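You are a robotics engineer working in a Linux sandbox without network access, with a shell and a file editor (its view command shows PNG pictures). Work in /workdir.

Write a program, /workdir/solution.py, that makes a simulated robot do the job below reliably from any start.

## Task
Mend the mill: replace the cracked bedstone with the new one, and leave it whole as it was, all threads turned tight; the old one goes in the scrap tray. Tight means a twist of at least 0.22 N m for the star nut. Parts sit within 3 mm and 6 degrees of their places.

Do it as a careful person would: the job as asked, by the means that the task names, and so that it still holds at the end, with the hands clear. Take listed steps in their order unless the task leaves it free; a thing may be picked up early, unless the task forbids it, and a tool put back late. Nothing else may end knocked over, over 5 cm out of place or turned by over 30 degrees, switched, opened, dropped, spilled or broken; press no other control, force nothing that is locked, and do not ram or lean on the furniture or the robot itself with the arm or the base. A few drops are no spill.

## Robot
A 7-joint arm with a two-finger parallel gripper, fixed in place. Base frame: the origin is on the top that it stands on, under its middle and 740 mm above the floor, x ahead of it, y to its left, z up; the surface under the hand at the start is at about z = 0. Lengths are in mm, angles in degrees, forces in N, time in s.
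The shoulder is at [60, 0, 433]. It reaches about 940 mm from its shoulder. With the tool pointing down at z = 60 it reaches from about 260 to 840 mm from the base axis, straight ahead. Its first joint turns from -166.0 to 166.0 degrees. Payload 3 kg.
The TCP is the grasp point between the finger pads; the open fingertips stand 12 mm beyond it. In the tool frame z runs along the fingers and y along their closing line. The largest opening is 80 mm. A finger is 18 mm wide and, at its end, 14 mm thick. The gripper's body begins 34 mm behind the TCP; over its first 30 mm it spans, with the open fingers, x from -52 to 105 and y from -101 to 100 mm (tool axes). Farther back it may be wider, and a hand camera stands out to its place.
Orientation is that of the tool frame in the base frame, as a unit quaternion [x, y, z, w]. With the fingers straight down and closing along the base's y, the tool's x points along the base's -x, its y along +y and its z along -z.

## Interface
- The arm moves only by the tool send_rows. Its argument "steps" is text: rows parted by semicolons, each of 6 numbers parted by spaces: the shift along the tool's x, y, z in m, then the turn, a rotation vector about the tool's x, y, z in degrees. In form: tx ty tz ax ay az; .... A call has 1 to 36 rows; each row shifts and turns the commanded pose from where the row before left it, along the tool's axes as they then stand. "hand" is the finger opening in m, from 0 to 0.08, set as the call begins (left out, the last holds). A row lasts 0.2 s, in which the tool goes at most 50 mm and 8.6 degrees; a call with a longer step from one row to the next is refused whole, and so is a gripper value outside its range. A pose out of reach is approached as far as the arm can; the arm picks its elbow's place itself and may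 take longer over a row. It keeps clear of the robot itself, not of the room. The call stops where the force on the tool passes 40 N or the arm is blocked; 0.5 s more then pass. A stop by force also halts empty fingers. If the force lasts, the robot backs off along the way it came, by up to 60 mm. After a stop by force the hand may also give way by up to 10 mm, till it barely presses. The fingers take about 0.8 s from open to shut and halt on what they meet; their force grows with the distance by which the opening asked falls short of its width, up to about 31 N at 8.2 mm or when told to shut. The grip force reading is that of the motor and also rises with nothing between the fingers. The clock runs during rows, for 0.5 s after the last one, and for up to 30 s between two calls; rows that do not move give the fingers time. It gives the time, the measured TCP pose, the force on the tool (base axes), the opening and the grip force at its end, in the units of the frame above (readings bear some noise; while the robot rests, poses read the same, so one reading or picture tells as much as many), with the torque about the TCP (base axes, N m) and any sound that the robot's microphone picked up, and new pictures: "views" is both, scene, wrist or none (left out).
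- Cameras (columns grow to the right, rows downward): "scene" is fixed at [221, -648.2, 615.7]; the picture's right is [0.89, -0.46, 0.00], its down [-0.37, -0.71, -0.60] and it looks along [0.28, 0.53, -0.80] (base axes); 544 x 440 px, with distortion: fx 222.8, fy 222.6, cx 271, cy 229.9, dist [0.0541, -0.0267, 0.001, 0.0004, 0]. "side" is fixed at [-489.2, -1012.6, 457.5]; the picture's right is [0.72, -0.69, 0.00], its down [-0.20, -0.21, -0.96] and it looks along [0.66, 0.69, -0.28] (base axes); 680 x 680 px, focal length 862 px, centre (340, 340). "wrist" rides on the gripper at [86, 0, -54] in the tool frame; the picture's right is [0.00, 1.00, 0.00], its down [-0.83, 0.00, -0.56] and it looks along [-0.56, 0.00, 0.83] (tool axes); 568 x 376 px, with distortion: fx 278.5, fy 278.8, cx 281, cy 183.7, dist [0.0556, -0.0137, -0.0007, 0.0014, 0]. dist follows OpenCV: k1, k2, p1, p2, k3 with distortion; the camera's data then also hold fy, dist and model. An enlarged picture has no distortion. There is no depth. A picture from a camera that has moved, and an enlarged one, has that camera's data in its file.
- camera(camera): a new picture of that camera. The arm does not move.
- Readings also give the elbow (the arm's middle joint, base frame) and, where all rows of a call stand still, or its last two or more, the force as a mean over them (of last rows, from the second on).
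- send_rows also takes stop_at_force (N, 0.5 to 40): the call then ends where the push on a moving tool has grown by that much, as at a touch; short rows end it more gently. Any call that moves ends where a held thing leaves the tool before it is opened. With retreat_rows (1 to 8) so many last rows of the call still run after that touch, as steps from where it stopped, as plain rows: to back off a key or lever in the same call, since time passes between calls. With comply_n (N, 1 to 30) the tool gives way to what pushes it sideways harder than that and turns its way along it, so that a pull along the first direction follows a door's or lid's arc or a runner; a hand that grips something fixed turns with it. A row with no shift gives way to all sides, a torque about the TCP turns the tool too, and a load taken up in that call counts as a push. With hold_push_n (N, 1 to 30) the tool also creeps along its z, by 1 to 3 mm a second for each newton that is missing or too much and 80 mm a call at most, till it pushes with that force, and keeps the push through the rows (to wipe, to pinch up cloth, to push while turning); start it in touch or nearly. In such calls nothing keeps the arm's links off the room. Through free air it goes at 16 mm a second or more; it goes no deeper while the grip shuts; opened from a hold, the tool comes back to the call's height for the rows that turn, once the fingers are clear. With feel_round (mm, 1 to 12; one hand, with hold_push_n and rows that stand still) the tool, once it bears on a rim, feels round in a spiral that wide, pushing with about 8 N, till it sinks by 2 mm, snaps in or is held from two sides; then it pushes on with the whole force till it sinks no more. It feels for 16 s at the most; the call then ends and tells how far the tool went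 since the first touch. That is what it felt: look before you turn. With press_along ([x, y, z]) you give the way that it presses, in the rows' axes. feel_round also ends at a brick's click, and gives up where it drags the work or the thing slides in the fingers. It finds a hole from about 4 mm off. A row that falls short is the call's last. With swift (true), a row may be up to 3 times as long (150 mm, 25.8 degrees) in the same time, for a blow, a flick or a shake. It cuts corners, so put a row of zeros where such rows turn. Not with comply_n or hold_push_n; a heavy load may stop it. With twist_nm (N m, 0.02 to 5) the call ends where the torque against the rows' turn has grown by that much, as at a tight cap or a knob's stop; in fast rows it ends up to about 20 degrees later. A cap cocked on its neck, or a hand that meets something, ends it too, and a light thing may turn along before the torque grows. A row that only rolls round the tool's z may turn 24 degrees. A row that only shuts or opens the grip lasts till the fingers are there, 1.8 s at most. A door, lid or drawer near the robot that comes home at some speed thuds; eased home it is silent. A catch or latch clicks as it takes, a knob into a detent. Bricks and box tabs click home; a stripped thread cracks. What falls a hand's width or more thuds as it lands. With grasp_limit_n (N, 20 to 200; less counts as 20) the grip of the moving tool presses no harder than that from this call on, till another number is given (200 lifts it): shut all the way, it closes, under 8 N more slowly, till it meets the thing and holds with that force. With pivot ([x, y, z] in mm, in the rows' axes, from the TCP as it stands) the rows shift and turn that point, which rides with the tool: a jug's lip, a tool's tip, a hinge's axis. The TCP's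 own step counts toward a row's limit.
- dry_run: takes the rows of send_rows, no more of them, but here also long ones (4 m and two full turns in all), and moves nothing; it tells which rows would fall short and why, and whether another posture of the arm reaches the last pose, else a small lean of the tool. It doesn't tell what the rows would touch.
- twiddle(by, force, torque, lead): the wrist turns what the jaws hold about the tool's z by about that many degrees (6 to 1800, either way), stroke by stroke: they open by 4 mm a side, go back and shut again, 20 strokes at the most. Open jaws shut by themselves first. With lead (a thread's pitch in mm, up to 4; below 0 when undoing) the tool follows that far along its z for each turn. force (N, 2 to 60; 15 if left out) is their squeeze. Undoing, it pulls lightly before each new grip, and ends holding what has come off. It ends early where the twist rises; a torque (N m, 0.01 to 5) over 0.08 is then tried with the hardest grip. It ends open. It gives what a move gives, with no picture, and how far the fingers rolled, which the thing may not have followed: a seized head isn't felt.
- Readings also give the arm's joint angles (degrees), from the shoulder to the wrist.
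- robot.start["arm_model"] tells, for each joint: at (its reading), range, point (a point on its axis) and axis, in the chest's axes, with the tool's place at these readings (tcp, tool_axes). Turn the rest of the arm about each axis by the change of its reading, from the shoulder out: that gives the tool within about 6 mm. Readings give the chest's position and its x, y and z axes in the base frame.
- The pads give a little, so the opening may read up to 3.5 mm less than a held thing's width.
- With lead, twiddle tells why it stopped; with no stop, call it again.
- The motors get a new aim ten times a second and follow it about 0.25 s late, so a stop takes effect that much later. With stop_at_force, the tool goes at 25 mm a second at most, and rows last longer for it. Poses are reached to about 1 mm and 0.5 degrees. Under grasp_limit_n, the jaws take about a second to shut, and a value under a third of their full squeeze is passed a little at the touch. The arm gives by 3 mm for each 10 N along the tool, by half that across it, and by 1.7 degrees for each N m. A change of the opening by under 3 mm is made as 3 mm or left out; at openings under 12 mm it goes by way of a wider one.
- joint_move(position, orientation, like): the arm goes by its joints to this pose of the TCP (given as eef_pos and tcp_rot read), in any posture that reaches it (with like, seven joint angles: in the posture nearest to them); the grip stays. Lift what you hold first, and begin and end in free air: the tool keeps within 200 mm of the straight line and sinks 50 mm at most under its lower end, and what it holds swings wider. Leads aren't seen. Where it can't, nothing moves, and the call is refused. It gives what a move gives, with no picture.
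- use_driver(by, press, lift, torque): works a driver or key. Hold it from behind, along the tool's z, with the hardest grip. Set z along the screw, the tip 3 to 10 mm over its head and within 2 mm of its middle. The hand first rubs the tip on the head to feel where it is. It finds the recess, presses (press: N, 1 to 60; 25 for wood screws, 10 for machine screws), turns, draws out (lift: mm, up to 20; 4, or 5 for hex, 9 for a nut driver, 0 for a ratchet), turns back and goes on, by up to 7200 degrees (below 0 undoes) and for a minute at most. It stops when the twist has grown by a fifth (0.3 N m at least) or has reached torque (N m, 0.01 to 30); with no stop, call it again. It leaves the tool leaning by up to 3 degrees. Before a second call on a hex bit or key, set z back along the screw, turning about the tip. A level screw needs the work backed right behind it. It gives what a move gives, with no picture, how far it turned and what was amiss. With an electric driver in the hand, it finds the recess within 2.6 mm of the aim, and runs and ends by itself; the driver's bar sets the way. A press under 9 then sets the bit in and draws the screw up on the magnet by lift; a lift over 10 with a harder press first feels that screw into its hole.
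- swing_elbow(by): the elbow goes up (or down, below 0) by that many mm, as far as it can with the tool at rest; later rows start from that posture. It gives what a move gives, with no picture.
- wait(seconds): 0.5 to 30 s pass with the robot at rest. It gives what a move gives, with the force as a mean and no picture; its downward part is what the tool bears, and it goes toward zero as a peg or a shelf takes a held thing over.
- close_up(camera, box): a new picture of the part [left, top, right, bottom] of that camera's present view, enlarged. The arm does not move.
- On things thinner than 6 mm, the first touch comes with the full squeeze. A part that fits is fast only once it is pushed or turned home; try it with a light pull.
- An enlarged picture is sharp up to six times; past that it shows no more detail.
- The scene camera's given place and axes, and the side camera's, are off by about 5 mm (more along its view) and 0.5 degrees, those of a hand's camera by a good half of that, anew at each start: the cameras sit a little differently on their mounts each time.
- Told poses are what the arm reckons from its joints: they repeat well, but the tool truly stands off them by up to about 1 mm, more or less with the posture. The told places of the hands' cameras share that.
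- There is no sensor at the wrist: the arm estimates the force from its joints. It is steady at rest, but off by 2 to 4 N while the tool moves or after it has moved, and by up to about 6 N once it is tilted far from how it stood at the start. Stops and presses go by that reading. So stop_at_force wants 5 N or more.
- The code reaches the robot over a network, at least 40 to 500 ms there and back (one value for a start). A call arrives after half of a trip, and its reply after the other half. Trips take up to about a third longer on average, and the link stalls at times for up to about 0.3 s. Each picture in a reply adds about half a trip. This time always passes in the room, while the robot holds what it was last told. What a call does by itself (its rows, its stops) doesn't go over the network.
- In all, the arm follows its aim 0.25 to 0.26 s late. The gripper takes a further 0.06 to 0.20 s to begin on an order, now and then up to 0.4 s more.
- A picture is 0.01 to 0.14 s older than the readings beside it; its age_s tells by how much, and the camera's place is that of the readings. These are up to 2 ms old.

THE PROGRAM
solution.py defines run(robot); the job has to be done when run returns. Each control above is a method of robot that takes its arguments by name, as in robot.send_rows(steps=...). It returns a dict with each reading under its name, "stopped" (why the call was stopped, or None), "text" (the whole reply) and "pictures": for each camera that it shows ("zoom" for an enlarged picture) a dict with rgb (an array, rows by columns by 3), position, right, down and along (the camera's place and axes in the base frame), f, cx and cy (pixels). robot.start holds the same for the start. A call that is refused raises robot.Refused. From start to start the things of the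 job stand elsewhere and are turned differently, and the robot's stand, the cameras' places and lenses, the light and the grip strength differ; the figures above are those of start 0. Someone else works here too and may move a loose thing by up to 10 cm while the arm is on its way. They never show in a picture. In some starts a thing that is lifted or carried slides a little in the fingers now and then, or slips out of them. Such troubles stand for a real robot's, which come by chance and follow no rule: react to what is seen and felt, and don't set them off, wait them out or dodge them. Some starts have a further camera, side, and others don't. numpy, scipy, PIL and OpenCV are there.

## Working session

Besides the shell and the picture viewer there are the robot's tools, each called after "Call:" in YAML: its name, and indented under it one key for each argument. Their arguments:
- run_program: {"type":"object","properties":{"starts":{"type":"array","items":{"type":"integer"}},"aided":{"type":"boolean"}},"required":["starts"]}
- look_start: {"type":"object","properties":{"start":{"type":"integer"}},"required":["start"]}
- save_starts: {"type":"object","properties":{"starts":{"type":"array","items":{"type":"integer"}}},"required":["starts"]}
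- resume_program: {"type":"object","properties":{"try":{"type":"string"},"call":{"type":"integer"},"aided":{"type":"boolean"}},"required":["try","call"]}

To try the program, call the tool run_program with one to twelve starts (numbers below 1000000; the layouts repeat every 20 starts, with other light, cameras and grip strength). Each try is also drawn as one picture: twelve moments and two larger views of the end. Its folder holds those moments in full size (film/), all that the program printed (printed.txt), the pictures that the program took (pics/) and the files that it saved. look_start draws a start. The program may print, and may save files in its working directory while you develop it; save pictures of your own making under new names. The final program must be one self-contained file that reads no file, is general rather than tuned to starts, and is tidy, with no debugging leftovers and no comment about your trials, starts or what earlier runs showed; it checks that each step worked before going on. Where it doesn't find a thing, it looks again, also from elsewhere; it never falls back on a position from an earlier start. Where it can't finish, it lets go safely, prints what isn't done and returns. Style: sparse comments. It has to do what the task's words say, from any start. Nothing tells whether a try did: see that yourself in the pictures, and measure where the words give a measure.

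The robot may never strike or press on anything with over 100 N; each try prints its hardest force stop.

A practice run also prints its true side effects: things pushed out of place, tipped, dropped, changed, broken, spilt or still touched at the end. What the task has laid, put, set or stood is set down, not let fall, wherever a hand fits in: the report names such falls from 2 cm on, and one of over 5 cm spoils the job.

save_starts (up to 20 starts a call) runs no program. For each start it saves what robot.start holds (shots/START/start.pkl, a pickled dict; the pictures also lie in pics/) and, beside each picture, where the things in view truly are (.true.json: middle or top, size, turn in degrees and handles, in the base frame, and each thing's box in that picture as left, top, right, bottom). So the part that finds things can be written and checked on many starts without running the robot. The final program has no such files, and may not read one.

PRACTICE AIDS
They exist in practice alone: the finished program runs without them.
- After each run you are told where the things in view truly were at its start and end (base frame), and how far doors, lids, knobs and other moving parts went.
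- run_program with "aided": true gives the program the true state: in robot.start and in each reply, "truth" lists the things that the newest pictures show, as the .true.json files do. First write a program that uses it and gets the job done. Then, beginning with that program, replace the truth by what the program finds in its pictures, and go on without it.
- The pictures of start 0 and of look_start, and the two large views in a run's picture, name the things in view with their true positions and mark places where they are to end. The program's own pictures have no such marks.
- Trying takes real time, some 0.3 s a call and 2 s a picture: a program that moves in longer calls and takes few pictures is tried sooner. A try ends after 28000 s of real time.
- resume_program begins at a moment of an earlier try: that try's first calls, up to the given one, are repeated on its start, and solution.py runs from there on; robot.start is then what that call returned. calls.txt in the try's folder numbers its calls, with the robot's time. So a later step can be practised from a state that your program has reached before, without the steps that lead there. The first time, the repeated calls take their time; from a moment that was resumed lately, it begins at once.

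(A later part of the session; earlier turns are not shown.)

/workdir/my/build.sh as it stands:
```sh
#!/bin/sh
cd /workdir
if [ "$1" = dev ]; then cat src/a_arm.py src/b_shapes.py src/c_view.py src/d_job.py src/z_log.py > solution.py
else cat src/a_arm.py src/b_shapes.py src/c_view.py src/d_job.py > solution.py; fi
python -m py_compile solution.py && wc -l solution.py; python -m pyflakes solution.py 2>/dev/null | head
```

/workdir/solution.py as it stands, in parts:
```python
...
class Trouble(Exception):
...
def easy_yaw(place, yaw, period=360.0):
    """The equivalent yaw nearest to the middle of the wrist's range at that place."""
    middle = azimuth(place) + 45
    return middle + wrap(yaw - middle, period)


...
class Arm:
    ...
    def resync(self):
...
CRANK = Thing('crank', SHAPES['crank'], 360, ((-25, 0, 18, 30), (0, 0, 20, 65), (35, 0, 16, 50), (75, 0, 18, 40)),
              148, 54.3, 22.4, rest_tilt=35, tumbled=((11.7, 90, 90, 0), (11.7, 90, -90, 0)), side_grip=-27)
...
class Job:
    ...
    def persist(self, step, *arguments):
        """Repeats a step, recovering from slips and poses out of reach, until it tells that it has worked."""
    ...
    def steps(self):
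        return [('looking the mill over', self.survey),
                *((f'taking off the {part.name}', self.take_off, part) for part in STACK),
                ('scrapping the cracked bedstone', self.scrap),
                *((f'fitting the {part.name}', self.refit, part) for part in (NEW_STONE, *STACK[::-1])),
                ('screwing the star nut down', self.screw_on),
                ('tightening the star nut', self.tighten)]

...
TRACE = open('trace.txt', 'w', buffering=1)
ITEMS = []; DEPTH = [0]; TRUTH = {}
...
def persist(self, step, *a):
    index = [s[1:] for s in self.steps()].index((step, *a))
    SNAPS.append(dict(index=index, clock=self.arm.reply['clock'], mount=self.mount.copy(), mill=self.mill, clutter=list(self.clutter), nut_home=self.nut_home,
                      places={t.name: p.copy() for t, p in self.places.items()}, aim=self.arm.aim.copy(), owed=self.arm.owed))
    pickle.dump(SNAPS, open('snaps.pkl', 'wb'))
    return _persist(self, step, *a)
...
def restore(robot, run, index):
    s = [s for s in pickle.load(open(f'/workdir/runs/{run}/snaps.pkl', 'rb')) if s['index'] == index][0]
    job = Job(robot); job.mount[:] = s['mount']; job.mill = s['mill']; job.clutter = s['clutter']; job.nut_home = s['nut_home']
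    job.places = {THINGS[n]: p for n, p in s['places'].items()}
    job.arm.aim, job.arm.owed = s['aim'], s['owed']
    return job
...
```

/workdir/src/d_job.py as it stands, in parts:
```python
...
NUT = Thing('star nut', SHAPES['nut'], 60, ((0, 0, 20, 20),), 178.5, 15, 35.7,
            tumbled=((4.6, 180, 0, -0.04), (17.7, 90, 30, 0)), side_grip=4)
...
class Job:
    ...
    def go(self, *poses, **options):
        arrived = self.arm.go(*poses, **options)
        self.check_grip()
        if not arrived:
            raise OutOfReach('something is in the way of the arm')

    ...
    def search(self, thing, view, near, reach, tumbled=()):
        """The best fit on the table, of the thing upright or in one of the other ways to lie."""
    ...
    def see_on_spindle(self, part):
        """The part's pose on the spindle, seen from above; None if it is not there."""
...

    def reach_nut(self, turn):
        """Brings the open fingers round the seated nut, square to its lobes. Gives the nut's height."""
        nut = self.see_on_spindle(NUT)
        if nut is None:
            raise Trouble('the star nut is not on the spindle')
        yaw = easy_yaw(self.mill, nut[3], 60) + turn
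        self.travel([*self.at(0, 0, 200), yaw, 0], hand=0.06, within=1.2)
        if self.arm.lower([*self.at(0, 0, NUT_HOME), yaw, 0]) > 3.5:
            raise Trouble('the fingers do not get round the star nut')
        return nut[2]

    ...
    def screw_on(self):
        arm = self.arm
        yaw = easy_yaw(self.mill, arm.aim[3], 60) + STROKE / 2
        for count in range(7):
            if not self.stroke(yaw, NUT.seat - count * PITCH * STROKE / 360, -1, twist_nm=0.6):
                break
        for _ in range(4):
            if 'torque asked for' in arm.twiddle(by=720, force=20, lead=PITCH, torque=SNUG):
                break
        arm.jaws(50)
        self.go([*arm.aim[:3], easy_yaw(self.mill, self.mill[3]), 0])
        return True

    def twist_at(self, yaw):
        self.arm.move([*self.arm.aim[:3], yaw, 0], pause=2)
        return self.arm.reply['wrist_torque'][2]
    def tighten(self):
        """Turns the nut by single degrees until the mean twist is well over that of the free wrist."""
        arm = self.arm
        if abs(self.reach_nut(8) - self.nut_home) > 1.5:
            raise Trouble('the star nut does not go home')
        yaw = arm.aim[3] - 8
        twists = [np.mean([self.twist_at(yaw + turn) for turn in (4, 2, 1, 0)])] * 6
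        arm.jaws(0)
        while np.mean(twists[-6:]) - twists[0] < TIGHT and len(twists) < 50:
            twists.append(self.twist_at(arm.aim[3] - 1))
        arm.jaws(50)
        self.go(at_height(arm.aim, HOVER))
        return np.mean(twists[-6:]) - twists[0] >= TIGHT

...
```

```bash
cd /workdir && sed -n 945,957p runs/042_start254/trace.txt | cut -c1-140; awk '$2>795 && $2<822' runs/042_start254/calls.txt | head; cat > my/exp6.py <<'E'

def run(robot):
    clock = robot.start['clock']
    name, index, last = ('042_start252', 10, 10) if clock < 475 else ('042_start257', 8, 8) if clock < 600 else ('042_start254', 10, 10)
    job = restore(robot, name, index); job.arm.resync()
    try:
        if name.endswith('254'):
            job.places[CRANK] = np.array([603.7, 109.2, 11.7, -128.7, 90, -90])
        for _, *step in job.steps()[index:last + 1]:
            job.persist(*step)
        print('step done')
    except Exception as e: traceback.print_exc(file=TRACE); print('FAILED', e)
    finally:
        pickle.dump(ITEMS, open('log.pkl', 'wb'))
E
my/build.sh dev && cat my/exp6.py >> solution.py
```

```text
      800s step [353.0,-64.5,340.0,32.6,20.0] e [0.0,-0.2,0.5] F [0.7,-0.2,0.0] Tz 0.18 gap 46.0 sw 25 
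      802s views [353.0,-64.5,340.0,32.6,20.0] e [0.5,-0.5,0.4] F [0.3,0.2,-0.4] Tz 0.14 gap 46.0 sw 10 
      PIC 75
      SEARCH crank [516.4,119.6,54.3,226.5,35.0,0.0] support 0.34 ERR [-83.2,-38.8,9.0] yaw -5.5 true tilt 90
      SEARCH crank [600.6,83.6,11.7,124.8,90.0,90.0] support 0.24 ERR [-5.6,-93.6,0.7] yaw -17.2 true tilt 90
      SEARCH crank [603.2,108.1,11.7,231.9,90.0,-90.0] support 0.57 ERR [-1.0,0.5,0.7] yaw -0.1 true tilt 90
      PIC 76 zoom
      SEARCH crank [612.1,126.7,54.3,43.9,35.0,0.0] support 0.27 ERR [42.3,-1.6,9.0] yaw -8.1 true tilt 90
      SEARCH crank [638.9,90.0,11.7,119.8,90.0,90.0] support 0.23 ERR [29.7,-85.2,0.7] yaw -22.2 true tilt 90
      SEARCH crank [603.7,109.2,11.7,-128.7,90.0,-90.0] support 0.67 ERR [-0.1,1.8,0.7] yaw -0.7 true tilt 90
    < find None [603.7,109.2,11.7,-128.7,90.0,-90.0]
  < locate None [603.7,109.2,11.7,-128.7,90.0,-90.0]
< recover None 
404 797.9 s dry_run
405 799.5 s send_rows
406 800.8 s swing_elbow
407 801.6 s send_rows
408 811.0 s close_up
409 815.5 s dry_run
410 821.3 s send_rows
1469 solution.py
```

Call:
resume_program:
  try: "042_start252"
  call: 284
  aided: true

```text
start 252: the program ran to its end; ended at 689 s after 96 calls; force stops 0; side effects: none; picture: runs/045_start252/film.png
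truly, at the start (base frame, mm): new bedstone middle [563.0, -103.0, 9.0], turned -100.0 degrees; runner stone middle [500.0, 58.0, 81.0], turned 0.0 degrees; mill hopper middle [500.0, 58.0, 92.0], turned 0.0 degrees; mill crank middle [537.0, 58.0, 132.0], turned 0.0 degrees; brass collar middle [500.0, 58.0, 150.0], turned 0.0 degrees; star nut middle [500.0, 58.0, 164.0], turned 0.0 degrees; scrap tray top [810.0, 38.0, 4.0], turned 0.0 degrees
truly, at the end (base frame, mm): new bedstone middle [500.0, 59.0, 64.0], turned -90.0 degrees; mill hopper middle [500.0, 58.0, 92.0], turned -1.0 degrees; mill crank middle [707.0, -27.0, 11.0], turned -176.0 degrees; brass collar middle [730.0, -159.0, 4.0], turned -45.0 degrees; star nut middle [702.0, -99.0, 10.0], turned 62.0 degrees; cracked bedstone middle [804.0, 32.0, 13.0], turned -45.0 degrees; scrap tray top [812.0, 35.0, 4.0], turned 4.0 degrees; scrap tray middle [812.0, 35.0, 13.0], turned 4.0 degrees
FAILED the fingers do not get round the crank
```

Call:
resume_program:
  try: "042_start257"
  call: 289
  aided: true

```text
start 257: the program ran to its end; ended at 580 s after 54 calls; force stops 0; side effects: none; picture: runs/046_start257/film.png
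truly, at the start (base frame, mm): new bedstone middle [574.0, -173.0, 9.0], turned 73.0 degrees; runner stone middle [430.0, -65.0, 81.0], turned -45.0 degrees; mill hopper middle [430.0, -65.0, 92.0], turned -45.0 degrees; mill crank middle [456.0, -91.0, 132.0], turned -45.0 degrees; brass collar middle [430.0, -65.0, 150.0], turned -45.0 degrees; star nut middle [430.0, -65.0, 164.0], turned -45.0 degrees; scrap tray top [635.0, -299.0, 4.0], turned -45.0 degrees
truly, at the end (base frame, mm): new bedstone middle [430.0, -66.0, 64.0], turned 46.0 degrees; runner stone middle [430.0, -66.0, 82.0], turned 136.0 degrees; mill hopper middle [397.0, -426.0, 42.0], turned -90.0 degrees; mill crank middle [538.0, -438.0, 20.0], turned -45.0 degrees; brass collar middle [474.0, -335.0, 4.0], turned -87.0 degrees; star nut middle [411.0, -278.0, 10.0], turned -4.0 degrees; cracked bedstone middle [639.0, -298.0, 13.0], turned 109.0 degrees; scrap tray top [640.0, -303.0, 4.0], turned -44.0 degrees; leaflet middle [670.0, 65.0, 133.0], turned -31.0 degrees; peg board middle [275.0, 189.0, 27.0], turned -45.0 degrees; scrap tray middle [640.0, -303.0, 13.0], turned -44.0 degrees
step done
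```

Call:
resume_program:
  try: "042_start254"
  call: 407
  aided: true

```text
start 254: the program ran to its end; ended at 951 s after 83 calls; force stops 0; side effects: scrap tray was pushed out of place; pm runner was dropped, not set down; pm hopper was dropped, not set down; pm crank was dropped, not set down; picture: runs/047_start254/film.png
truly, at the start (base frame, mm): new bedstone middle [591.0, 137.0, 9.0], turned 67.0 degrees; runner stone middle [350.0, 108.0, 81.0], turned 0.0 degrees; mill hopper middle [350.0, 108.0, 92.0], turned 0.0 degrees; mill crank middle [387.0, 108.0, 132.0], turned 0.0 degrees; brass collar middle [350.0, 108.0, 150.0], turned 0.0 degrees; star nut middle [350.0, 108.0, 164.0], turned 0.0 degrees; scrap tray top [585.0, -18.0, 4.0], turned -80.0 degrees
truly, at the end (base frame, mm): new bedstone middle [350.0, 108.0, 64.0], turned 87.0 degrees; runner stone middle [350.0, 108.0, 82.0], turned 0.0 degrees; mill hopper middle [350.0, 108.0, 92.0], turned 1.0 degrees; mill crank middle [387.0, 108.0, 131.0], turned 0.0 degrees; brass collar middle [449.0, 122.0, 4.0], turned -9.0 degrees; star nut middle [602.0, 369.0, 10.0], turned -5.0 degrees; cracked bedstone middle [586.0, -20.0, 13.0], turned 79.0 degrees; scrap tray top [607.0, 4.0, 4.0], turned 25.0 degrees; leaflet middle [297.0, 401.0, 133.0], turned -13.0 degrees; scrap tray middle [607.0, 4.0, 13.0], turned 25.0 degrees; peg board middle [60.0, 178.0, 27.0], turned 0.0 degrees
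step done
```

```bash
cd /workdir; grep "< reachable\|< approach\|gap.*stopped\|> grasp\|pause,hand\|< find" runs/045_start252/trace.txt | cut -c1-140 | head -40; printf 'def run(robot):\n    pass\n' > solution.py
```

```text
      < reachable [748.9,-12.9,20.0,93.3,-35.0] 
      488s step,stop_at_force [748.5,-13.4,25.8,94.0,-35.0] e [2.2,-1.0,0.0] F [-1.0,3.6,2.8] Tz 0.04 gap 46.5 sw 12 stopped in row 4: the f
    < approach False 
      < find None [750.5,-39.9,11.7,-86.4,90.0,-90.0]
      < reachable [748.7,-13.0,20.0,-86.4,45.0] 
      518s step,stop_at_force [748.5,-13.1,26.0,-86.1,45.0] e [2.7,-1.1,0.0] F [-0.4,1.5,2.6] Tz -0.14 gap 46.4 sw 13 stopped in row 4: the 
    < approach False 
      < find None [750.3,-40.1,11.7,-86.4,90.0,-90.0]
      < reachable [748.6,-13.1,20.0,93.6,-2.0] 
    < approach True 
    > grasp crank
      554s pause,hand [748.3,-13.2,20.0,93.8,-2.0] e [1.4,-1.0,0.1] F [-1.3,1.5,0.1] Tz -0.02 gap 26.6 sw 4 
    557s pause,hand [748.3,-13.2,20.0,93.8,-2.0] e [1.4,-1.1,0.2] F [-0.7,0.9,0.4] Tz -0.01 gap 46.6 sw 5 
      < find None [750.0,-40.0,11.7,-86.3,90.0,-90.0]
      < reachable [748.3,-13.1,20.0,-86.3,0.0] 
    < approach True 
    > grasp crank
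      598s pause,hand [748.1,-12.9,20.0,-86.0,0.0] e [-1.0,0.4,-0.1] F [-0.6,1.4,-0.3] Tz 0.02 gap 26.5 sw 20 
    601s pause,hand [748.1,-12.9,20.0,-86.0,0.0] e [-1.0,0.3,-0.1] F [-0.7,2.2,-0.4] Tz 0.06 gap 46.5 sw 20 
      < find None [747.8,-39.9,11.7,-86.2,90.0,-90.0]
      < reachable [746.0,-12.9,20.0,93.8,-2.0] 
    < approach True 
    > grasp crank
      643s pause,hand [745.5,-13.9,20.0,93.9,-2.0] e [-0.7,-0.5,-0.5] F [-0.6,2.3,-0.5] Tz -0.03 gap 26.6 sw 9 
    646s pause,hand [745.5,-13.9,20.0,93.9,-2.0] e [-0.7,-0.5,-0.5] F [-1.4,2.0,-0.1] Tz -0.04 gap 46.6 sw 9 
      < find None [745.5,-40.0,11.7,-86.2,90.0,-90.0]
      < reachable [743.7,-13.1,20.0,-86.2,45.0] 
      675s step,stop_at_force [743.2,-13.1,24.4,-86.0,45.0] e [0.3,-0.2,0.0] F [0.0,0.4,1.8] Tz -0.03 gap 46.6 sw 8 stopped in row 4: the fo
    < approach False 
      < find None [745.0,-40.0,11.7,-86.2,90.0,-90.0]
```

Call:
resume_program:
  try: "042_start254"
  call: 372
  aided: true

```text
start 254: the program ran to its end; ended at 720 s after 0 calls; force stops 0; side effects: scrap tray was pushed out of place; pm runner was dropped, not set down; pm hopper was dropped, not set down; pm crank was dropped, not set down; picture: runs/048_start254/film.png
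truly, at the start (base frame, mm): new bedstone middle [591.0, 137.0, 9.0], turned 67.0 degrees; runner stone middle [350.0, 108.0, 81.0], turned 0.0 degrees; mill hopper middle [350.0, 108.0, 92.0], turned 0.0 degrees; mill crank middle [387.0, 108.0, 132.0], turned 0.0 degrees; brass collar middle [350.0, 108.0, 150.0], turned 0.0 degrees; star nut middle [350.0, 108.0, 164.0], turned 0.0 degrees; scrap tray top [585.0, -18.0, 4.0], turned -80.0 degrees
truly, at the end (base frame, mm): new bedstone middle [350.0, 108.0, 64.0], turned 87.0 degrees; runner stone middle [350.0, 108.0, 82.0], turned 0.0 degrees; mill hopper middle [350.0, 108.0, 92.0], turned 1.0 degrees; mill crank middle [531.0, 105.0, 20.0], turned -116.0 degrees; brass collar middle [449.0, 122.0, 4.0], turned -9.0 degrees; star nut middle [602.0, 369.0, 10.0], turned -5.0 degrees; cracked bedstone middle [586.0, -20.0, 13.0], turned 79.0 degrees; scrap tray top [607.0, 4.0, 4.0], turned 25.0 degrees; leaflet middle [297.0, 401.0, 133.0], turned -13.0 degrees; scrap tray middle [607.0, 4.0, 13.0], turned 25.0 degrees; peg board middle [60.0, 178.0, 27.0], turned 0.0 degrees
```

```bash
cd /workdir && python - <<'E'
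def edit(p,*pairs):
    s=open(p).read()
    for a,b in pairs:
        assert s.count(a)==1,(s.count(a),a); s=s.replace(a,b)
    open(p,'w').write(s)
edit('src/d_job.py',
('''    def reach_nut(self, turn):
        """Brings the open fingers round the seated nut, square to its lobes. Gives the nut's height."""
        nut = self.see_on_spindle(NUT)
        if nut is None:
            raise Trouble('the star nut is not on the spindle')
''','''    def see_nut(self):
        nut = self.see_on_spindle(NUT)
        if nut is None:
            raise Trouble('the star nut is not on the spindle')
        return nut

    def reach_nut(self, turn):
        """Brings the open fingers round the seated nut, square to its lobes. Gives the nut's height."""
        nut = self.see_nut()
'''),
('''        self.go([*arm.aim[:3], easy_yaw(self.mill, self.mill[3]), 0])
        return True
''','''        self.go([*arm.aim[:3], easy_yaw(self.mill, self.mill[3]), 0])
        if abs(self.see_nut()[2] - self.nut_home) > 1.5:
            raise Trouble('the star nut does not go home')
        return True
'''),
('''        if abs(self.reach_nut(8) - self.nut_home) > 1.5:
            raise Trouble('the star nut does not go home')
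''','''        self.reach_nut(8)
'''))
E
python - <<'E'
import glob,re,numpy as np
D=[]
for f in glob.glob('/workdir/runs/04[34]_*/trace.txt')+glob.glob('/workdir/runs/03[67]_*/trace.txt'):
    t=open(f).read()
    if '> tighten' not in t: continue
    g=lambda s: float(re.search(r'< see_on_spindle \[[-\d.]+,[-\d.]+,([-\d.]+)',s)[1])
    D.append(g(t[t.index('> tighten'):])-g(t[t.index('> unscrew'):]))
print(len(D),np.round([min(D),np.mean(D),max(D)],2))
E
cd /workdir && my/build.sh && cp solution.py my/final_a.py && grep -n "open(\|import \|pickle\|truth\|print(" solution.py; grep -n "#" solution.py | cut -c1-150
```

```text
44 [-0.6  -0.11  0.4 ]
1375 solution.py
2:from contextlib import suppress
3:from copy import copy
4:from dataclasses import dataclass, replace
5:from itertools import chain, filterfalse, islice, tee
7:import cv2
8:import numpy as np
9:from scipy.optimize import least_squares
10:from scipy.spatial.transform import Rotation
653:def footprint(thing, place):
688:                discs += footprint(thing, place)
1089:                own = np.array(footprint(part, np.r_[origin, yaw + hold.twist, 0]))
1372:            print(f'Stopped: {trouble}. Not done: {", ".join(name for name, *_ in steps[index:])}.')
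1375:    print('The mill is mended.')
62:# A hand pose is [x, y, z, yaw, lean]. At yaw 0 the wrist camera is on the -x side;
63:# a positive lean tips the hand's body toward the yaw and lifts the camera.
346:# A part's pose is [x, y, z, yaw, tilt, twist]: turns about z, the new y and its own axis.
547:    symmetry: float   # the least turn that looks the same; 0 if it is round
548:    discs: tuple      # what it takes up on the table: (x, y, radius, height)
554:    tumbled: tuple = ()      # how else it may lie after a fall: (height, tilt, twist, toll on its score)
555:    side_grip: float = 0.0   # how far along its axis it is taken when it lies on its side
572:# The spindle is too long for an upright hand to reach the stones.
594:LEAN_UP, LEAN_DOWN = 50.0, -35.0   # as far as the hand can lean close to the table
601:    offset: np.ndarray   # the part's origin in the tool frame
602:    lean: float          # the hand's lean with the part upright
603:    twist: float         # the part's yaw less the hand's
674:    # The room. The mill's frame has x along the crank and y toward the leaflet behind the mill.
709:    # Moving.
750:    # Seeing.
929:    # Handling.
943:            # A flat part that has rolled up to something can still be taken by its faces.
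947:            # Taken across the tips of its lobes, the nut comes to stand on two of them.
1024:                # The fingers have caught something else as well.
1143:        # Tilting the stone keeps the leaning hand above the tray's walls.
1198:            # Fingers low on the crank's sleeve stop at the hopper's rim; sideways ones must back out from under its arm.
1231:    # The nut is turned in strokes: open, roll back, shut, roll.
1306:    # The steps of the job; each tells whether it has worked.
```

Call:
run_program:
  starts: [400,401,402,403,404,405,406,407,408,409]
  aided: false

```text
start 400: the program ran to its end; ended at 801 s after 405 calls; force stops 0; side effects: none; picture: runs/049_start400/film.png
truly, at the start (base frame, mm): new bedstone middle [43.0, -472.0, 9.0], turned 65.0 degrees; runner stone middle [158.0, -350.0, 81.0], turned -90.0 degrees; mill hopper middle [158.0, -350.0, 92.0], turned -90.0 degrees; mill crank middle [158.0, -387.0, 132.0], turned -90.0 degrees; brass collar middle [158.0, -350.0, 150.0], turned -90.0 degrees; star nut middle [158.0, -350.0, 164.0], turned -90.0 degrees; scrap tray top [165.0, -588.0, 4.0], turned 97.0 degrees
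truly, at the end (base frame, mm): new bedstone middle [158.0, -350.0, 64.0], turned 90.0 degrees; runner stone middle [157.0, -350.0, 82.0], turned -90.0 degrees; mill hopper middle [158.0, -350.0, 92.0], turned -90.0 degrees; mill crank middle [158.0, -386.0, 132.0], turned -90.0 degrees; brass collar middle [158.0, -349.0, 150.0], turned -89.0 degrees; star nut middle [158.0, -350.0, 164.0], turned -106.0 degrees; cracked bedstone middle [165.0, -589.0, 13.0], turned -38.0 degrees; scrap tray top [165.0, -588.0, 4.0], turned 97.0 degrees; leaflet middle [385.0, -441.0, 133.0], turned -95.0 degrees; scrap tray middle [165.0, -588.0, 13.0], turned 97.0 degrees; peg board middle [228.0, -60.0, 27.0], turned -90.0 degrees
The mill is mended.

start 401: the program ran to its end; ended at 765 s after 412 calls; force stops 0; side effects: none; picture: runs/049_start401/film.png
truly, at the start (base frame, mm): new bedstone middle [668.0, 52.0, 9.0], turned -93.0 degrees; runner stone middle [500.0, 158.0, 81.0], turned 0.0 degrees; mill hopper middle [500.0, 158.0, 92.0], turned 0.0 degrees; mill crank middle [537.0, 158.0, 132.0], turned 0.0 degrees; brass collar middle [500.0, 158.0, 150.0], turned 0.0 degrees; star nut middle [500.0, 158.0, 164.0], turned 0.0 degrees; scrap tray top [810.0, 138.0, 4.0], turned 0.0 degrees
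truly, at the end (base frame, mm): new bedstone middle [500.0, 158.0, 64.0], turned -90.0 degrees; runner stone middle [500.0, 159.0, 82.0], turned 0.0 degrees; mill hopper middle [500.0, 159.0, 92.0], turned 0.0 degrees; mill crank middle [536.0, 157.0, 132.0], turned -1.0 degrees; brass collar middle [500.0, 158.0, 150.0], turned 0.0 degrees; star nut middle [500.0, 158.0, 164.0], turned -21.0 degrees; cracked bedstone middle [811.0, 136.0, 13.0], turned -45.0 degrees; scrap tray top [811.0, 138.0, 4.0], turned 0.0 degrees; leaflet middle [434.0, 438.0, 133.0], turned 8.0 degrees; peg board middle [210.0, 228.0, 27.0], turned 0.0 degrees; scrap tray middle [811.0, 138.0, 13.0], turned 0.0 degrees
The mill is mended.

start 402: the program ran to its end; ended at 815 s after 486 calls; force stops 0; side effects: none; picture: runs/049_start402/film.png
truly, at the start (base frame, mm): new bedstone middle [647.0, 8.0, 9.0], turned 52.0 degrees; runner stone middle [550.0, 108.0, 81.0], turned 0.0 degrees; mill hopper middle [550.0, 108.0, 92.0], turned 0.0 degrees; mill crank middle [587.0, 108.0, 132.0], turned 0.0 degrees; brass collar middle [550.0, 108.0, 150.0], turned 0.0 degrees; star nut middle [550.0, 108.0, 164.0], turned 0.0 degrees; scrap tray top [788.0, 81.0, 4.0], turned 144.0 degrees; leaflet middle [516.0, 364.0, 133.0], turned 2.0 degrees; peg board middle [260.0, 178.0, 27.0], turned 0.0 degrees
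truly, at the end (base frame, mm): new bedstone middle [550.0, 108.0, 64.0], turned 90.0 degrees; runner stone middle [550.0, 108.0, 82.0], turned 0.0 degrees; mill hopper middle [550.0, 108.0, 92.0], turned 0.0 degrees; mill crank middle [586.0, 107.0, 132.0], turned -1.0 degrees; brass collar middle [550.0, 108.0, 150.0], turned -1.0 degrees; star nut middle [550.0, 108.0, 164.0], turned 38.0 degrees; cracked bedstone middle [787.0, 79.0, 13.0], turned -172.0 degrees; scrap tray top [788.0, 81.0, 4.0], turned 144.0 degrees; leaflet middle [516.0, 364.0, 133.0], turned 2.0 degrees; scrap tray middle [788.0, 81.0, 13.0], turned 144.0 degrees; peg board middle [260.0, 178.0, 27.0], turned 0.0 degrees
The mill is mended.

start 403: the program ran to its end; ended at 756 s after 412 calls; force stops 0; side effects: none; picture: runs/049_start403/film.png
truly, at the start (base frame, mm): new bedstone middle [500.0, 339.0, 9.0], turned 65.0 degrees; runner stone middle [400.0, 258.0, 81.0], turned 0.0 degrees; mill hopper middle [400.0, 258.0, 92.0], turned 0.0 degrees; mill crank middle [436.0, 258.0, 132.0], turned 0.0 degrees; brass collar middle [400.0, 258.0, 150.0], turned 0.0 degrees; star nut middle [400.0, 258.0, 164.0], turned 0.0 degrees; scrap tray top [710.0, 238.0, 4.0], turned 0.0 degrees; peg board middle [110.0, 328.0, 27.0], turned 0.0 degrees; leaflet middle [496.0, 551.0, 133.0], turned 9.0 degrees
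truly, at the end (base frame, mm): new bedstone middle [400.0, 258.0, 64.0], turned 0.0 degrees; runner stone middle [400.0, 258.0, 82.0], turned 0.0 degrees; mill hopper middle [399.0, 258.0, 92.0], turned 0.0 degrees; mill crank middle [436.0, 257.0, 132.0], turned -2.0 degrees; brass collar middle [399.0, 258.0, 150.0], turned 0.0 degrees; star nut middle [400.0, 258.0, 164.0], turned 41.0 degrees; cracked bedstone middle [711.0, 237.0, 13.0], turned 30.0 degrees; scrap tray top [710.0, 239.0, 4.0], turned 0.0 degrees; leaflet middle [496.0, 551.0, 133.0], turned 9.0 degrees; peg board middle [110.0, 328.0, 27.0], turned 0.0 degrees; scrap tray middle [710.0, 239.0, 13.0], turned 0.0 degrees
The mill is mended.

start 404: the program ran to its end; ended at 758 s after 404 calls; force stops 0; side effects: none; picture: runs/049_start404/film.png
truly, at the start (base frame, mm): new bedstone middle [600.0, -84.0, 9.0], turned 120.0 degrees; runner stone middle [450.0, 58.0, 81.0], turned 0.0 degrees; mill hopper middle [450.0, 58.0, 92.0], turned 0.0 degrees; mill crank middle [487.0, 58.0, 132.0], turned 0.0 degrees; brass collar middle [450.0, 58.0, 150.0], turned 0.0 degrees; star nut middle [450.0, 58.0, 164.0], turned 0.0 degrees; scrap tray top [760.0, 38.0, 4.0], turned 0.0 degrees; leaflet middle [416.0, 351.0, 133.0], turned 11.0 degrees
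truly, at the end (base frame, mm): new bedstone middle [450.0, 58.0, 64.0], turned 90.0 degrees; runner stone middle [450.0, 58.0, 82.0], turned 0.0 degrees; mill hopper middle [451.0, 58.0, 92.0], turned 3.0 degrees; mill crank middle [486.0, 58.0, 132.0], turned -1.0 degrees; brass collar middle [449.0, 58.0, 150.0], turned 12.0 degrees; star nut middle [450.0, 58.0, 164.0], turned -77.0 degrees; cracked bedstone middle [755.0, 40.0, 13.0], turned -45.0 degrees; scrap tray top [760.0, 38.0, 4.0], turned 0.0 degrees; leaflet middle [416.0, 351.0, 133.0], turned 11.0 degrees; peg board middle [160.0, 128.0, 27.0], turned 0.0 degrees; scrap tray middle [760.0, 38.0, 13.0], turned 0.0 degrees
The mill is mended.

start 405: the program ran to its end; ended at 1005 s after 480 calls; force stops 0; side effects: none; picture: runs/049_start405/film.png
truly, at the start (base frame, mm): new bedstone middle [497.0, -553.0, 9.0], turned 37.0 degrees; runner stone middle [465.0, -313.0, 81.0], turned -45.0 degrees; mill hopper middle [465.0, -313.0, 92.0], turned -45.0 degrees; mill crank middle [491.0, -339.0, 132.0], turned -45.0 degrees; brass collar middle [465.0, -313.0, 150.0], turned -45.0 degrees; star nut middle [465.0, -313.0, 164.0], turned -45.0 degrees; scrap tray top [670.0, -546.0, 4.0], turned -45.0 degrees; leaflet middle [576.0, -88.0, 133.0], turned -45.0 degrees
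truly, at the end (base frame, mm): new bedstone middle [465.0, -313.0, 64.0], turned 45.0 degrees; runner stone middle [465.0, -313.0, 82.0], turned -45.0 degrees; mill hopper middle [465.0, -313.0, 92.0], turned -45.0 degrees; mill crank middle [490.0, -339.0, 132.0], turned -47.0 degrees; brass collar middle [465.0, -312.0, 150.0], turned -45.0 degrees; star nut middle [465.0, -313.0, 164.0], turned -3.0 degrees; cracked bedstone middle [667.0, -545.0, 13.0], turned -75.0 degrees; scrap tray top [670.0, -546.0, 4.0], turned -45.0 degrees; leaflet middle [576.0, -88.0, 133.0], turned -45.0 degrees; peg board middle [310.0, -58.0, 27.0], turned -45.0 degrees; scrap tray middle [670.0, -546.0, 13.0], turned -45.0 degrees
The mill is mended.

start 406: the program ran to its end; ended at 719 s after 427 calls; force stops 0; side effects: none; picture: runs/049_start406/film.png
truly, at the start (base frame, mm): new bedstone middle [681.0, 5.0, 9.0], turned 130.0 degrees; mill hopper middle [550.0, 158.0, 92.0], turned 0.0 degrees; mill crank middle [587.0, 158.0, 132.0], turned 0.0 degrees; brass collar middle [550.0, 158.0, 150.0], turned 0.0 degrees; star nut middle [550.0, 158.0, 164.0], turned 0.0 degrees; scrap tray top [860.0, 138.0, 4.0], turned 0.0 degrees; peg board middle [260.0, 228.0, 27.0], turned 0.0 degrees
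truly, at the end (base frame, mm): new bedstone middle [550.0, 158.0, 64.0], turned 90.0 degrees; runner stone middle [550.0, 158.0, 82.0], turned 0.0 degrees; mill hopper middle [550.0, 159.0, 92.0], turned 0.0 degrees; mill crank middle [586.0, 157.0, 132.0], turned -1.0 degrees; brass collar middle [549.0, 158.0, 150.0], turned 0.0 degrees; star nut middle [550.0, 158.0, 164.0], turned 39.0 degrees; cracked bedstone middle [857.0, 142.0, 13.0], turned -29.0 degrees; scrap tray top [861.0, 138.0, 4.0], turned 0.0 degrees; leaflet middle [570.0, 409.0, 133.0], turned 2.0 degrees; peg board middle [260.0, 228.0, 27.0], turned 0.0 degrees; scrap tray middle [861.0, 138.0, 13.0], turned 0.0 degrees
The mill is mended.

start 407: the program ran to its end; ended at 755 s after 436 calls; force stops 0; side effects: none; picture: runs/049_start407/film.png
truly, at the start (base frame, mm): new bedstone middle [579.0, 115.0, 9.0], turned -26.0 degrees; runner stone middle [450.0, 58.0, 81.0], turned 0.0 degrees; mill hopper middle [450.0, 58.0, 92.0], turned 0.0 degrees; mill crank middle [487.0, 58.0, 132.0], turned 0.0 degrees; brass collar middle [450.0, 58.0, 150.0], turned 0.0 degrees; star nut middle [450.0, 58.0, 164.0], turned 0.0 degrees; scrap tray top [760.0, 38.0, 4.0], turned 0.0 degrees; leaflet middle [358.0, 328.0, 133.0], turned -2.0 degrees
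truly, at the end (base frame, mm): new bedstone middle [450.0, 58.0, 64.0], turned -90.0 degrees; runner stone middle [450.0, 59.0, 82.0], turned 0.0 degrees; mill hopper middle [450.0, 58.0, 92.0], turned -5.0 degrees; mill crank middle [486.0, 57.0, 132.0], turned -1.0 degrees; brass collar middle [450.0, 58.0, 150.0], turned 0.0 degrees; star nut middle [450.0, 58.0, 164.0], turned -16.0 degrees; cracked bedstone middle [760.0, 37.0, 13.0], turned -45.0 degrees; scrap tray top [760.0, 38.0, 4.0], turned 0.0 degrees; leaflet middle [358.0, 328.0, 133.0], turned -2.0 degrees; peg board middle [160.0, 128.0, 27.0], turned 0.0 degrees; scrap tray middle [760.0, 38.0, 13.0], turned 0.0 degrees
The mill is mended.

start 408: the program ran to its end; ended at 722 s after 402 calls; force stops 0; side effects: none; picture: runs/049_start408/film.png
truly, at the start (base frame, mm): new bedstone middle [736.0, 41.0, 9.0], turned 0.0 degrees; mill hopper middle [500.0, 158.0, 92.0], turned 0.0 degrees; mill crank middle [537.0, 158.0, 132.0], turned 0.0 degrees; brass collar middle [500.0, 158.0, 150.0], turned 0.0 degrees; star nut middle [500.0, 158.0, 164.0], turned 0.0 degrees; scrap tray top [710.0, 185.0, 4.0], turned 120.0 degrees; peg board middle [210.0, 228.0, 27.0], turned 0.0 degrees; leaflet middle [486.0, 468.0, 133.0], turned -10.0 degrees
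truly, at the end (base frame, mm): new bedstone middle [500.0, 158.0, 64.0], turned 0.0 degrees; runner stone middle [500.0, 159.0, 82.0], turned 0.0 degrees; mill hopper middle [499.0, 159.0, 92.0], turned 0.0 degrees; mill crank middle [536.0, 157.0, 132.0], turned -1.0 degrees; brass collar middle [500.0, 158.0, 150.0], turned -2.0 degrees; star nut middle [500.0, 158.0, 164.0], turned -18.0 degrees; cracked bedstone middle [709.0, 183.0, 13.0], turned -15.0 degrees; scrap tray top [711.0, 186.0, 4.0], turned 120.0 degrees; scrap tray middle [711.0, 186.0, 13.0], turned 120.0 degrees; leaflet middle [486.0, 468.0, 133.0], turned -10.0 degrees; peg board middle [210.0, 228.0, 27.0], turned 0.0 degrees
The mill is mended.

start 409: the program ran to its end; ended at 691 s after 408 calls; force stops 0; side effects: none; picture: runs/049_start409/film.png
truly, at the start (base frame, mm): new bedstone middle [635.0, -14.0, 9.0], turned 142.0 degrees; runner stone middle [450.0, 108.0, 81.0], turned 0.0 degrees; mill hopper middle [450.0, 108.0, 92.0], turned 0.0 degrees; mill crank middle [487.0, 108.0, 132.0], turned 0.0 degrees; brass collar middle [450.0, 108.0, 150.0], turned 0.0 degrees; star nut middle [450.0, 108.0, 164.0], turned 0.0 degrees; scrap tray top [668.0, 127.0, 4.0], turned 152.0 degrees; leaflet middle [363.0, 367.0, 133.0], turned 11.0 degrees; scrap tray middle [668.0, 127.0, 13.0], turned 152.0 degrees
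truly, at the end (base frame, mm): new bedstone middle [450.0, 108.0, 64.0], turned -180.0 degrees; runner stone middle [450.0, 108.0, 82.0], turned 0.0 degrees; mill hopper middle [451.0, 108.0, 92.0], turned 0.0 degrees; mill crank middle [486.0, 108.0, 132.0], turned 0.0 degrees; brass collar middle [449.0, 108.0, 150.0], turned 0.0 degrees; star nut middle [450.0, 108.0, 164.0], turned -17.0 degrees; cracked bedstone middle [667.0, 126.0, 13.0], turned 107.0 degrees; scrap tray top [668.0, 127.0, 4.0], turned 152.0 degrees; leaflet middle [363.0, 367.0, 133.0], turned 11.0 degrees; scrap tray middle [668.0, 127.0, 13.0], turned 152.0 degrees; peg board middle [160.0, 178.0, 27.0], turned 0.0 degrees
The mill is mended.
```

```bash
cd /workdir; cmp solution.py my/final_a.py && for d in runs/049_*; do echo "${d#runs/} $(grep -c close_up $d/calls.txt) close-ups at $(grep close_up $d/calls.txt | awk '{printf "%s ",$2}')"; done; awk '{print $4}' runs/049_start405/calls.txt | sort | uniq -c; ls runs/049_start405/pics | head -5
```

```text
049_start400 0 close-ups at 
049_start401 0 close-ups at 
049_start402 0 close-ups at 
049_start403 0 close-ups at 
049_start404 0 close-ups at 
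049_start405 7 close-ups at 337.3 557.8 574.4 591.5 615.6 630.2 660.6 
049_start406 1 close-ups at 428.0 
049_start407 2 close-ups at 225.2 464.6 
049_start408 0 close-ups at 
049_start409 0 close-ups at 
      7 close_up
     43 dry_run
    428 send_rows
      1 swing_elbow
      1 twiddle
000_scene.json
000_scene.png
000_side.json
000_side.png
000_wrist.json
```

Call:
run_program:
  starts: [410,411,412,413,414,415,416,417,418,419]
  aided: false

```text
start 410: the program ran to its end; ended at 838 s after 421 calls; force stops 0; side effects: none; picture: runs/050_start410/film.png
truly, at the start (base frame, mm): new bedstone middle [670.0, 93.0, 9.0], turned -153.0 degrees; mill hopper middle [500.0, 158.0, 92.0], turned 0.0 degrees; mill crank middle [537.0, 158.0, 132.0], turned 0.0 degrees; brass collar middle [500.0, 158.0, 150.0], turned 0.0 degrees; star nut middle [500.0, 158.0, 164.0], turned 0.0 degrees; scrap tray top [810.0, 138.0, 4.0], turned 0.0 degrees
truly, at the end (base frame, mm): new bedstone middle [500.0, 158.0, 64.0], turned -89.0 degrees; runner stone middle [500.0, 158.0, 82.0], turned 0.0 degrees; mill hopper middle [501.0, 158.0, 92.0], turned 0.0 degrees; mill crank middle [536.0, 158.0, 132.0], turned 0.0 degrees; brass collar middle [499.0, 158.0, 150.0], turned 0.0 degrees; star nut middle [500.0, 158.0, 164.0], turned -17.0 degrees; cracked bedstone middle [811.0, 135.0, 13.0], turned -45.0 degrees; scrap tray top [810.0, 139.0, 4.0], turned 0.0 degrees; leaflet middle [570.0, 455.0, 133.0], turned 12.0 degrees; peg board middle [210.0, 228.0, 27.0], turned 0.0 degrees; scrap tray middle [810.0, 139.0, 13.0], turned 0.0 degrees
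The mill is mended.

start 411: the program ran to its end; ended at 736 s after 417 calls; force stops 0; side effects: none; picture: runs/050_start411/film.png
truly, at the start (base frame, mm): new bedstone middle [498.0, 256.0, 9.0], turned -165.0 degrees; runner stone middle [350.0, 208.0, 81.0], turned 0.0 degrees; mill hopper middle [350.0, 208.0, 92.0], turned 0.0 degrees; mill crank middle [386.0, 208.0, 132.0], turned 0.0 degrees; brass collar middle [350.0, 208.0, 150.0], turned 0.0 degrees; star nut middle [350.0, 208.0, 164.0], turned 0.0 degrees; scrap tray top [660.0, 188.0, 4.0], turned 0.0 degrees
truly, at the end (base frame, mm): new bedstone middle [350.0, 208.0, 64.0], turned -180.0 degrees; runner stone middle [349.0, 208.0, 82.0], turned 0.0 degrees; mill hopper middle [349.0, 208.0, 92.0], turned 0.0 degrees; mill crank middle [386.0, 208.0, 132.0], turned -1.0 degrees; brass collar middle [349.0, 208.0, 150.0], turned -3.0 degrees; star nut middle [350.0, 208.0, 164.0], turned -20.0 degrees; cracked bedstone middle [661.0, 193.0, 13.0], turned 121.0 degrees; scrap tray top [660.0, 188.0, 4.0], turned 0.0 degrees; leaflet middle [308.0, 438.0, 133.0], turned -2.0 degrees; peg board middle [60.0, 278.0, 27.0], turned 0.0 degrees; scrap tray middle [660.0, 188.0, 13.0], turned 0.0 degrees
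The mill is mended.

start 412: the program ran to its end; ended at 851 s after 417 calls; force stops 0; side effects: none; picture: runs/050_start412/film.png
truly, at the start (base frame, mm): new bedstone middle [563.0, -103.0, 9.0], turned -100.0 degrees; runner stone middle [500.0, 58.0, 81.0], turned 0.0 degrees; mill hopper middle [500.0, 58.0, 92.0], turned 0.0 degrees; mill crank middle [537.0, 58.0, 132.0], turned 0.0 degrees; brass collar middle [500.0, 58.0, 150.0], turned 0.0 degrees; star nut middle [500.0, 58.0, 164.0], turned 0.0 degrees; scrap tray top [810.0, 38.0, 4.0], turned 0.0 degrees
truly, at the end (base frame, mm): new bedstone middle [500.0, 58.0, 64.0], turned -90.0 degrees; runner stone middle [500.0, 57.0, 82.0], turned 0.0 degrees; mill hopper middle [500.0, 58.0, 92.0], turned 0.0 degrees; mill crank middle [536.0, 57.0, 132.0], turned -1.0 degrees; brass collar middle [500.0, 58.0, 150.0], turned 0.0 degrees; star nut middle [500.0, 58.0, 164.0], turned -15.0 degrees; cracked bedstone middle [811.0, 40.0, 13.0], turned -30.0 degrees; scrap tray top [810.0, 38.0, 4.0], turned 0.0 degrees; leaflet middle [527.0, 339.0, 133.0], turned 0.0 degrees; peg board middle [210.0, 128.0, 27.0], turned 0.0 degrees; scrap tray middle [810.0, 38.0, 13.0], turned 0.0 degrees
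The mill is mended.

start 413: the program ran to its end; ended at 668 s after 372 calls; force stops 6, the hardest at 52 N; side effects: none; picture: runs/050_start413/film.png
truly, at the start (base frame, mm): new bedstone middle [401.0, 296.0, 9.0], turned -160.0 degrees; mill hopper middle [171.0, 324.0, 92.0], turned 45.0 degrees; mill crank middle [197.0, 350.0, 132.0], turned 45.0 degrees; brass collar middle [171.0, 324.0, 150.0], turned 45.0 degrees; star nut middle [171.0, 324.0, 164.0], turned 45.0 degrees; scrap tray top [313.0, 467.0, 4.0], turned -108.0 degrees
truly, at the end (base frame, mm): new bedstone middle [172.0, 324.0, 64.0], turned 135.0 degrees; runner stone middle [172.0, 324.0, 82.0], turned 45.0 degrees; mill hopper middle [171.0, 324.0, 92.0], turned 51.0 degrees; mill crank middle [197.0, 350.0, 131.0], turned 45.0 degrees; brass collar middle [171.0, 323.0, 151.0], turned 45.0 degrees; star nut middle [171.0, 324.0, 169.0], turned -17.0 degrees; cracked bedstone middle [317.0, 467.0, 13.0], turned 101.0 degrees; scrap tray top [313.0, 468.0, 4.0], turned -108.0 degrees; scrap tray middle [313.0, 468.0, 13.0], turned -108.0 degrees; leaflet middle [50.0, 610.0, 133.0], turned 37.0 degrees; peg board middle [-83.0, 169.0, 27.0], turned 45.0 degrees
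Stopped: the star nut does not go home. Not done: screwing the star nut down, tightening the star nut.

start 414: the program ran to its end; ended at 855 s after 408 calls; force stops 0; side effects: none; picture: runs/050_start414/film.png
truly, at the start (base frame, mm): new bedstone middle [591.0, 137.0, 9.0], turned 67.0 degrees; mill hopper middle [350.0, 108.0, 92.0], turned 0.0 degrees; mill crank middle [387.0, 108.0, 132.0], turned 0.0 degrees; brass collar middle [350.0, 108.0, 150.0], turned 0.0 degrees; star nut middle [350.0, 108.0, 164.0], turned 0.0 degrees; scrap tray top [585.0, -18.0, 4.0], turned -80.0 degrees; leaflet middle [297.0, 401.0, 133.0], turned -13.0 degrees
truly, at the end (base frame, mm): new bedstone middle [350.0, 108.0, 64.0], turned 90.0 degrees; runner stone middle [350.0, 108.0, 82.0], turned 0.0 degrees; mill hopper middle [351.0, 108.0, 92.0], turned 0.0 degrees; mill crank middle [386.0, 108.0, 132.0], turned -1.0 degrees; brass collar middle [349.0, 108.0, 150.0], turned 2.0 degrees; star nut middle [350.0, 108.0, 164.0], turned -16.0 degrees; cracked bedstone middle [583.0, -16.0, 13.0], turned 145.0 degrees; scrap tray top [585.0, -18.0, 4.0], turned -80.0 degrees; leaflet middle [297.0, 401.0, 133.0], turned -13.0 degrees; scrap tray middle [585.0, -18.0, 13.0], turned -80.0 degrees; peg board middle [60.0, 178.0, 27.0], turned 0.0 degrees
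The mill is mended.

start 415: the program ran to its end; ended at 728 s after 413 calls; force stops 0; side effects: none; picture: runs/050_start415/film.png
truly, at the start (base frame, mm): new bedstone middle [450.0, 15.0, 9.0], turned 105.0 degrees; runner stone middle [450.0, 158.0, 81.0], turned 0.0 degrees; mill hopper middle [450.0, 158.0, 92.0], turned 0.0 degrees; mill crank middle [487.0, 158.0, 132.0], turned 0.0 degrees; brass collar middle [450.0, 158.0, 150.0], turned 0.0 degrees; star nut middle [450.0, 158.0, 164.0], turned 0.0 degrees; scrap tray top [760.0, 138.0, 4.0], turned 0.0 degrees
truly, at the end (base frame, mm): new bedstone middle [450.0, 158.0, 64.0], turned 90.0 degrees; runner stone middle [450.0, 158.0, 82.0], turned 0.0 degrees; mill hopper middle [450.0, 158.0, 92.0], turned 3.0 degrees; mill crank middle [486.0, 157.0, 132.0], turned 0.0 degrees; brass collar middle [449.0, 158.0, 150.0], turned 0.0 degrees; star nut middle [450.0, 158.0, 164.0], turned 43.0 degrees; cracked bedstone middle [759.0, 138.0, 13.0], turned -45.0 degrees; scrap tray top [760.0, 138.0, 4.0], turned 0.0 degrees; leaflet middle [542.0, 384.0, 133.0], turned 6.0 degrees; peg board middle [160.0, 228.0, 27.0], turned 0.0 degrees; scrap tray middle [760.0, 138.0, 13.0], turned 0.0 degrees
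The mill is mended.

start 416: the program ran to its end; ended at 810 s after 414 calls; force stops 0; side effects: none; picture: runs/050_start416/film.png
truly, at the start (base frame, mm): new bedstone middle [421.0, -404.0, 9.0], turned -120.0 degrees; runner stone middle [501.0, -277.0, 81.0], turned -45.0 degrees; mill hopper middle [501.0, -277.0, 92.0], turned -45.0 degrees; mill crank middle [526.0, -303.0, 132.0], turned -45.0 degrees; brass collar middle [501.0, -277.0, 150.0], turned -45.0 degrees; star nut middle [501.0, -277.0, 164.0], turned -45.0 degrees; scrap tray top [706.0, -511.0, 4.0], turned -45.0 degrees
truly, at the end (base frame, mm): new bedstone middle [500.0, -277.0, 64.0], turned -135.0 degrees; runner stone middle [500.0, -278.0, 82.0], turned -45.0 degrees; mill hopper middle [502.0, -278.0, 92.0], turned -45.0 degrees; mill crank middle [526.0, -303.0, 132.0], turned -46.0 degrees; brass collar middle [500.0, -277.0, 150.0], turned -45.0 degrees; star nut middle [501.0, -277.0, 164.0], turned -5.0 degrees; cracked bedstone middle [702.0, -511.0, 13.0], turned -75.0 degrees; scrap tray top [706.0, -511.0, 4.0], turned -45.0 degrees; leaflet middle [677.0, -107.0, 133.0], turned -48.0 degrees; peg board middle [345.0, -23.0, 27.0], turned -45.0 degrees; scrap tray middle [706.0, -511.0, 13.0], turned -45.0 degrees
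The mill is mended.

start 417: the program ran to its end; ended at 714 s after 410 calls; force stops 0; side effects: none; picture: runs/050_start417/film.png
truly, at the start (base frame, mm): new bedstone middle [574.0, -173.0, 9.0], turned 73.0 degrees; runner stone middle [430.0, -65.0, 81.0], turned -45.0 degrees; mill hopper middle [430.0, -65.0, 92.0], turned -45.0 degrees; mill crank middle [456.0, -91.0, 132.0], turned -45.0 degrees; brass collar middle [430.0, -65.0, 150.0], turned -45.0 degrees; star nut middle [430.0, -65.0, 164.0], turned -45.0 degrees; scrap tray top [635.0, -299.0, 4.0], turned -45.0 degrees; leaflet middle [670.0, 65.0, 133.0], turned -31.0 degrees; peg board middle [275.0, 189.0, 27.0], turned -45.0 degrees
truly, at the end (base frame, mm): new bedstone middle [430.0, -66.0, 64.0], turned 45.0 degrees; runner stone middle [430.0, -65.0, 82.0], turned -46.0 degrees; mill hopper middle [430.0, -66.0, 92.0], turned -45.0 degrees; mill crank middle [455.0, -92.0, 132.0], turned -46.0 degrees; brass collar middle [430.0, -65.0, 150.0], turned -45.0 degrees; star nut middle [430.0, -65.0, 164.0], turned -61.0 degrees; cracked bedstone middle [639.0, -295.0, 13.0], turned 164.0 degrees; scrap tray top [636.0, -300.0, 4.0], turned -45.0 degrees; leaflet middle [670.0, 65.0, 133.0], turned -31.0 degrees; peg board middle [275.0, 189.0, 27.0], turned -45.0 degrees; scrap tray middle [636.0, -300.0, 13.0], turned -45.0 degrees
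The mill is mended.

start 418: the program ran to its end; ended at 704 s after 408 calls; force stops 0; side effects: none; picture: runs/050_start418/film.png
truly, at the start (base frame, mm): new bedstone middle [489.0, -330.0, 9.0], turned -154.0 degrees; mill hopper middle [430.0, -207.0, 92.0], turned -45.0 degrees; mill crank middle [456.0, -232.0, 132.0], turned -45.0 degrees; brass collar middle [430.0, -207.0, 150.0], turned -45.0 degrees; star nut middle [430.0, -207.0, 164.0], turned -45.0 degrees; scrap tray top [635.0, -440.0, 4.0], turned -45.0 degrees
truly, at the end (base frame, mm): new bedstone middle [429.0, -207.0, 64.0], turned 135.0 degrees; runner stone middle [430.0, -207.0, 82.0], turned -45.0 degrees; mill hopper middle [430.0, -208.0, 92.0], turned -45.0 degrees; mill crank middle [455.0, -233.0, 132.0], turned -46.0 degrees; brass collar middle [429.0, -207.0, 150.0], turned -45.0 degrees; star nut middle [430.0, -207.0, 164.0], turned -63.0 degrees; cracked bedstone middle [634.0, -437.0, 13.0], turned -90.0 degrees; scrap tray top [635.0, -440.0, 4.0], turned -45.0 degrees; leaflet middle [586.0, 32.0, 133.0], turned -39.0 degrees; peg board middle [275.0, 48.0, 27.0], turned -45.0 degrees; scrap tray middle [635.0, -440.0, 13.0], turned -45.0 degrees
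The mill is mended.

start 419: the program ran to its end; ended at 812 s after 413 calls; force stops 0; side effects: none; picture: runs/050_start419/film.png
truly, at the start (base frame, mm): new bedstone middle [584.0, 113.0, 9.0], turned -90.0 degrees; runner stone middle [450.0, 158.0, 81.0], turned 0.0 degrees; mill hopper middle [450.0, 158.0, 92.0], turned 0.0 degrees; mill crank middle [487.0, 158.0, 132.0], turned 0.0 degrees; brass collar middle [450.0, 158.0, 150.0], turned 0.0 degrees; star nut middle [450.0, 158.0, 164.0], turned 0.0 degrees; scrap tray top [760.0, 138.0, 4.0], turned 0.0 degrees; leaflet middle [583.0, 444.0, 133.0], turned -8.0 degrees
truly, at the end (base frame, mm): new bedstone middle [450.0, 158.0, 64.0], turned -179.0 degrees; runner stone middle [450.0, 158.0, 82.0], turned 0.0 degrees; mill hopper middle [450.0, 159.0, 92.0], turned 0.0 degrees; mill crank middle [486.0, 158.0, 132.0], turned 0.0 degrees; brass collar middle [449.0, 159.0, 150.0], turned -1.0 degrees; star nut middle [450.0, 158.0, 164.0], turned -15.0 degrees; cracked bedstone middle [763.0, 141.0, 13.0], turned -45.0 degrees; scrap tray top [760.0, 138.0, 4.0], turned 0.0 degrees; leaflet middle [583.0, 444.0, 133.0], turned -8.0 degrees; peg board middle [160.0, 228.0, 27.0], turned 0.0 degrees; scrap tray middle [760.0, 138.0, 13.0], turned 0.0 degrees
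The mill is mended.
```

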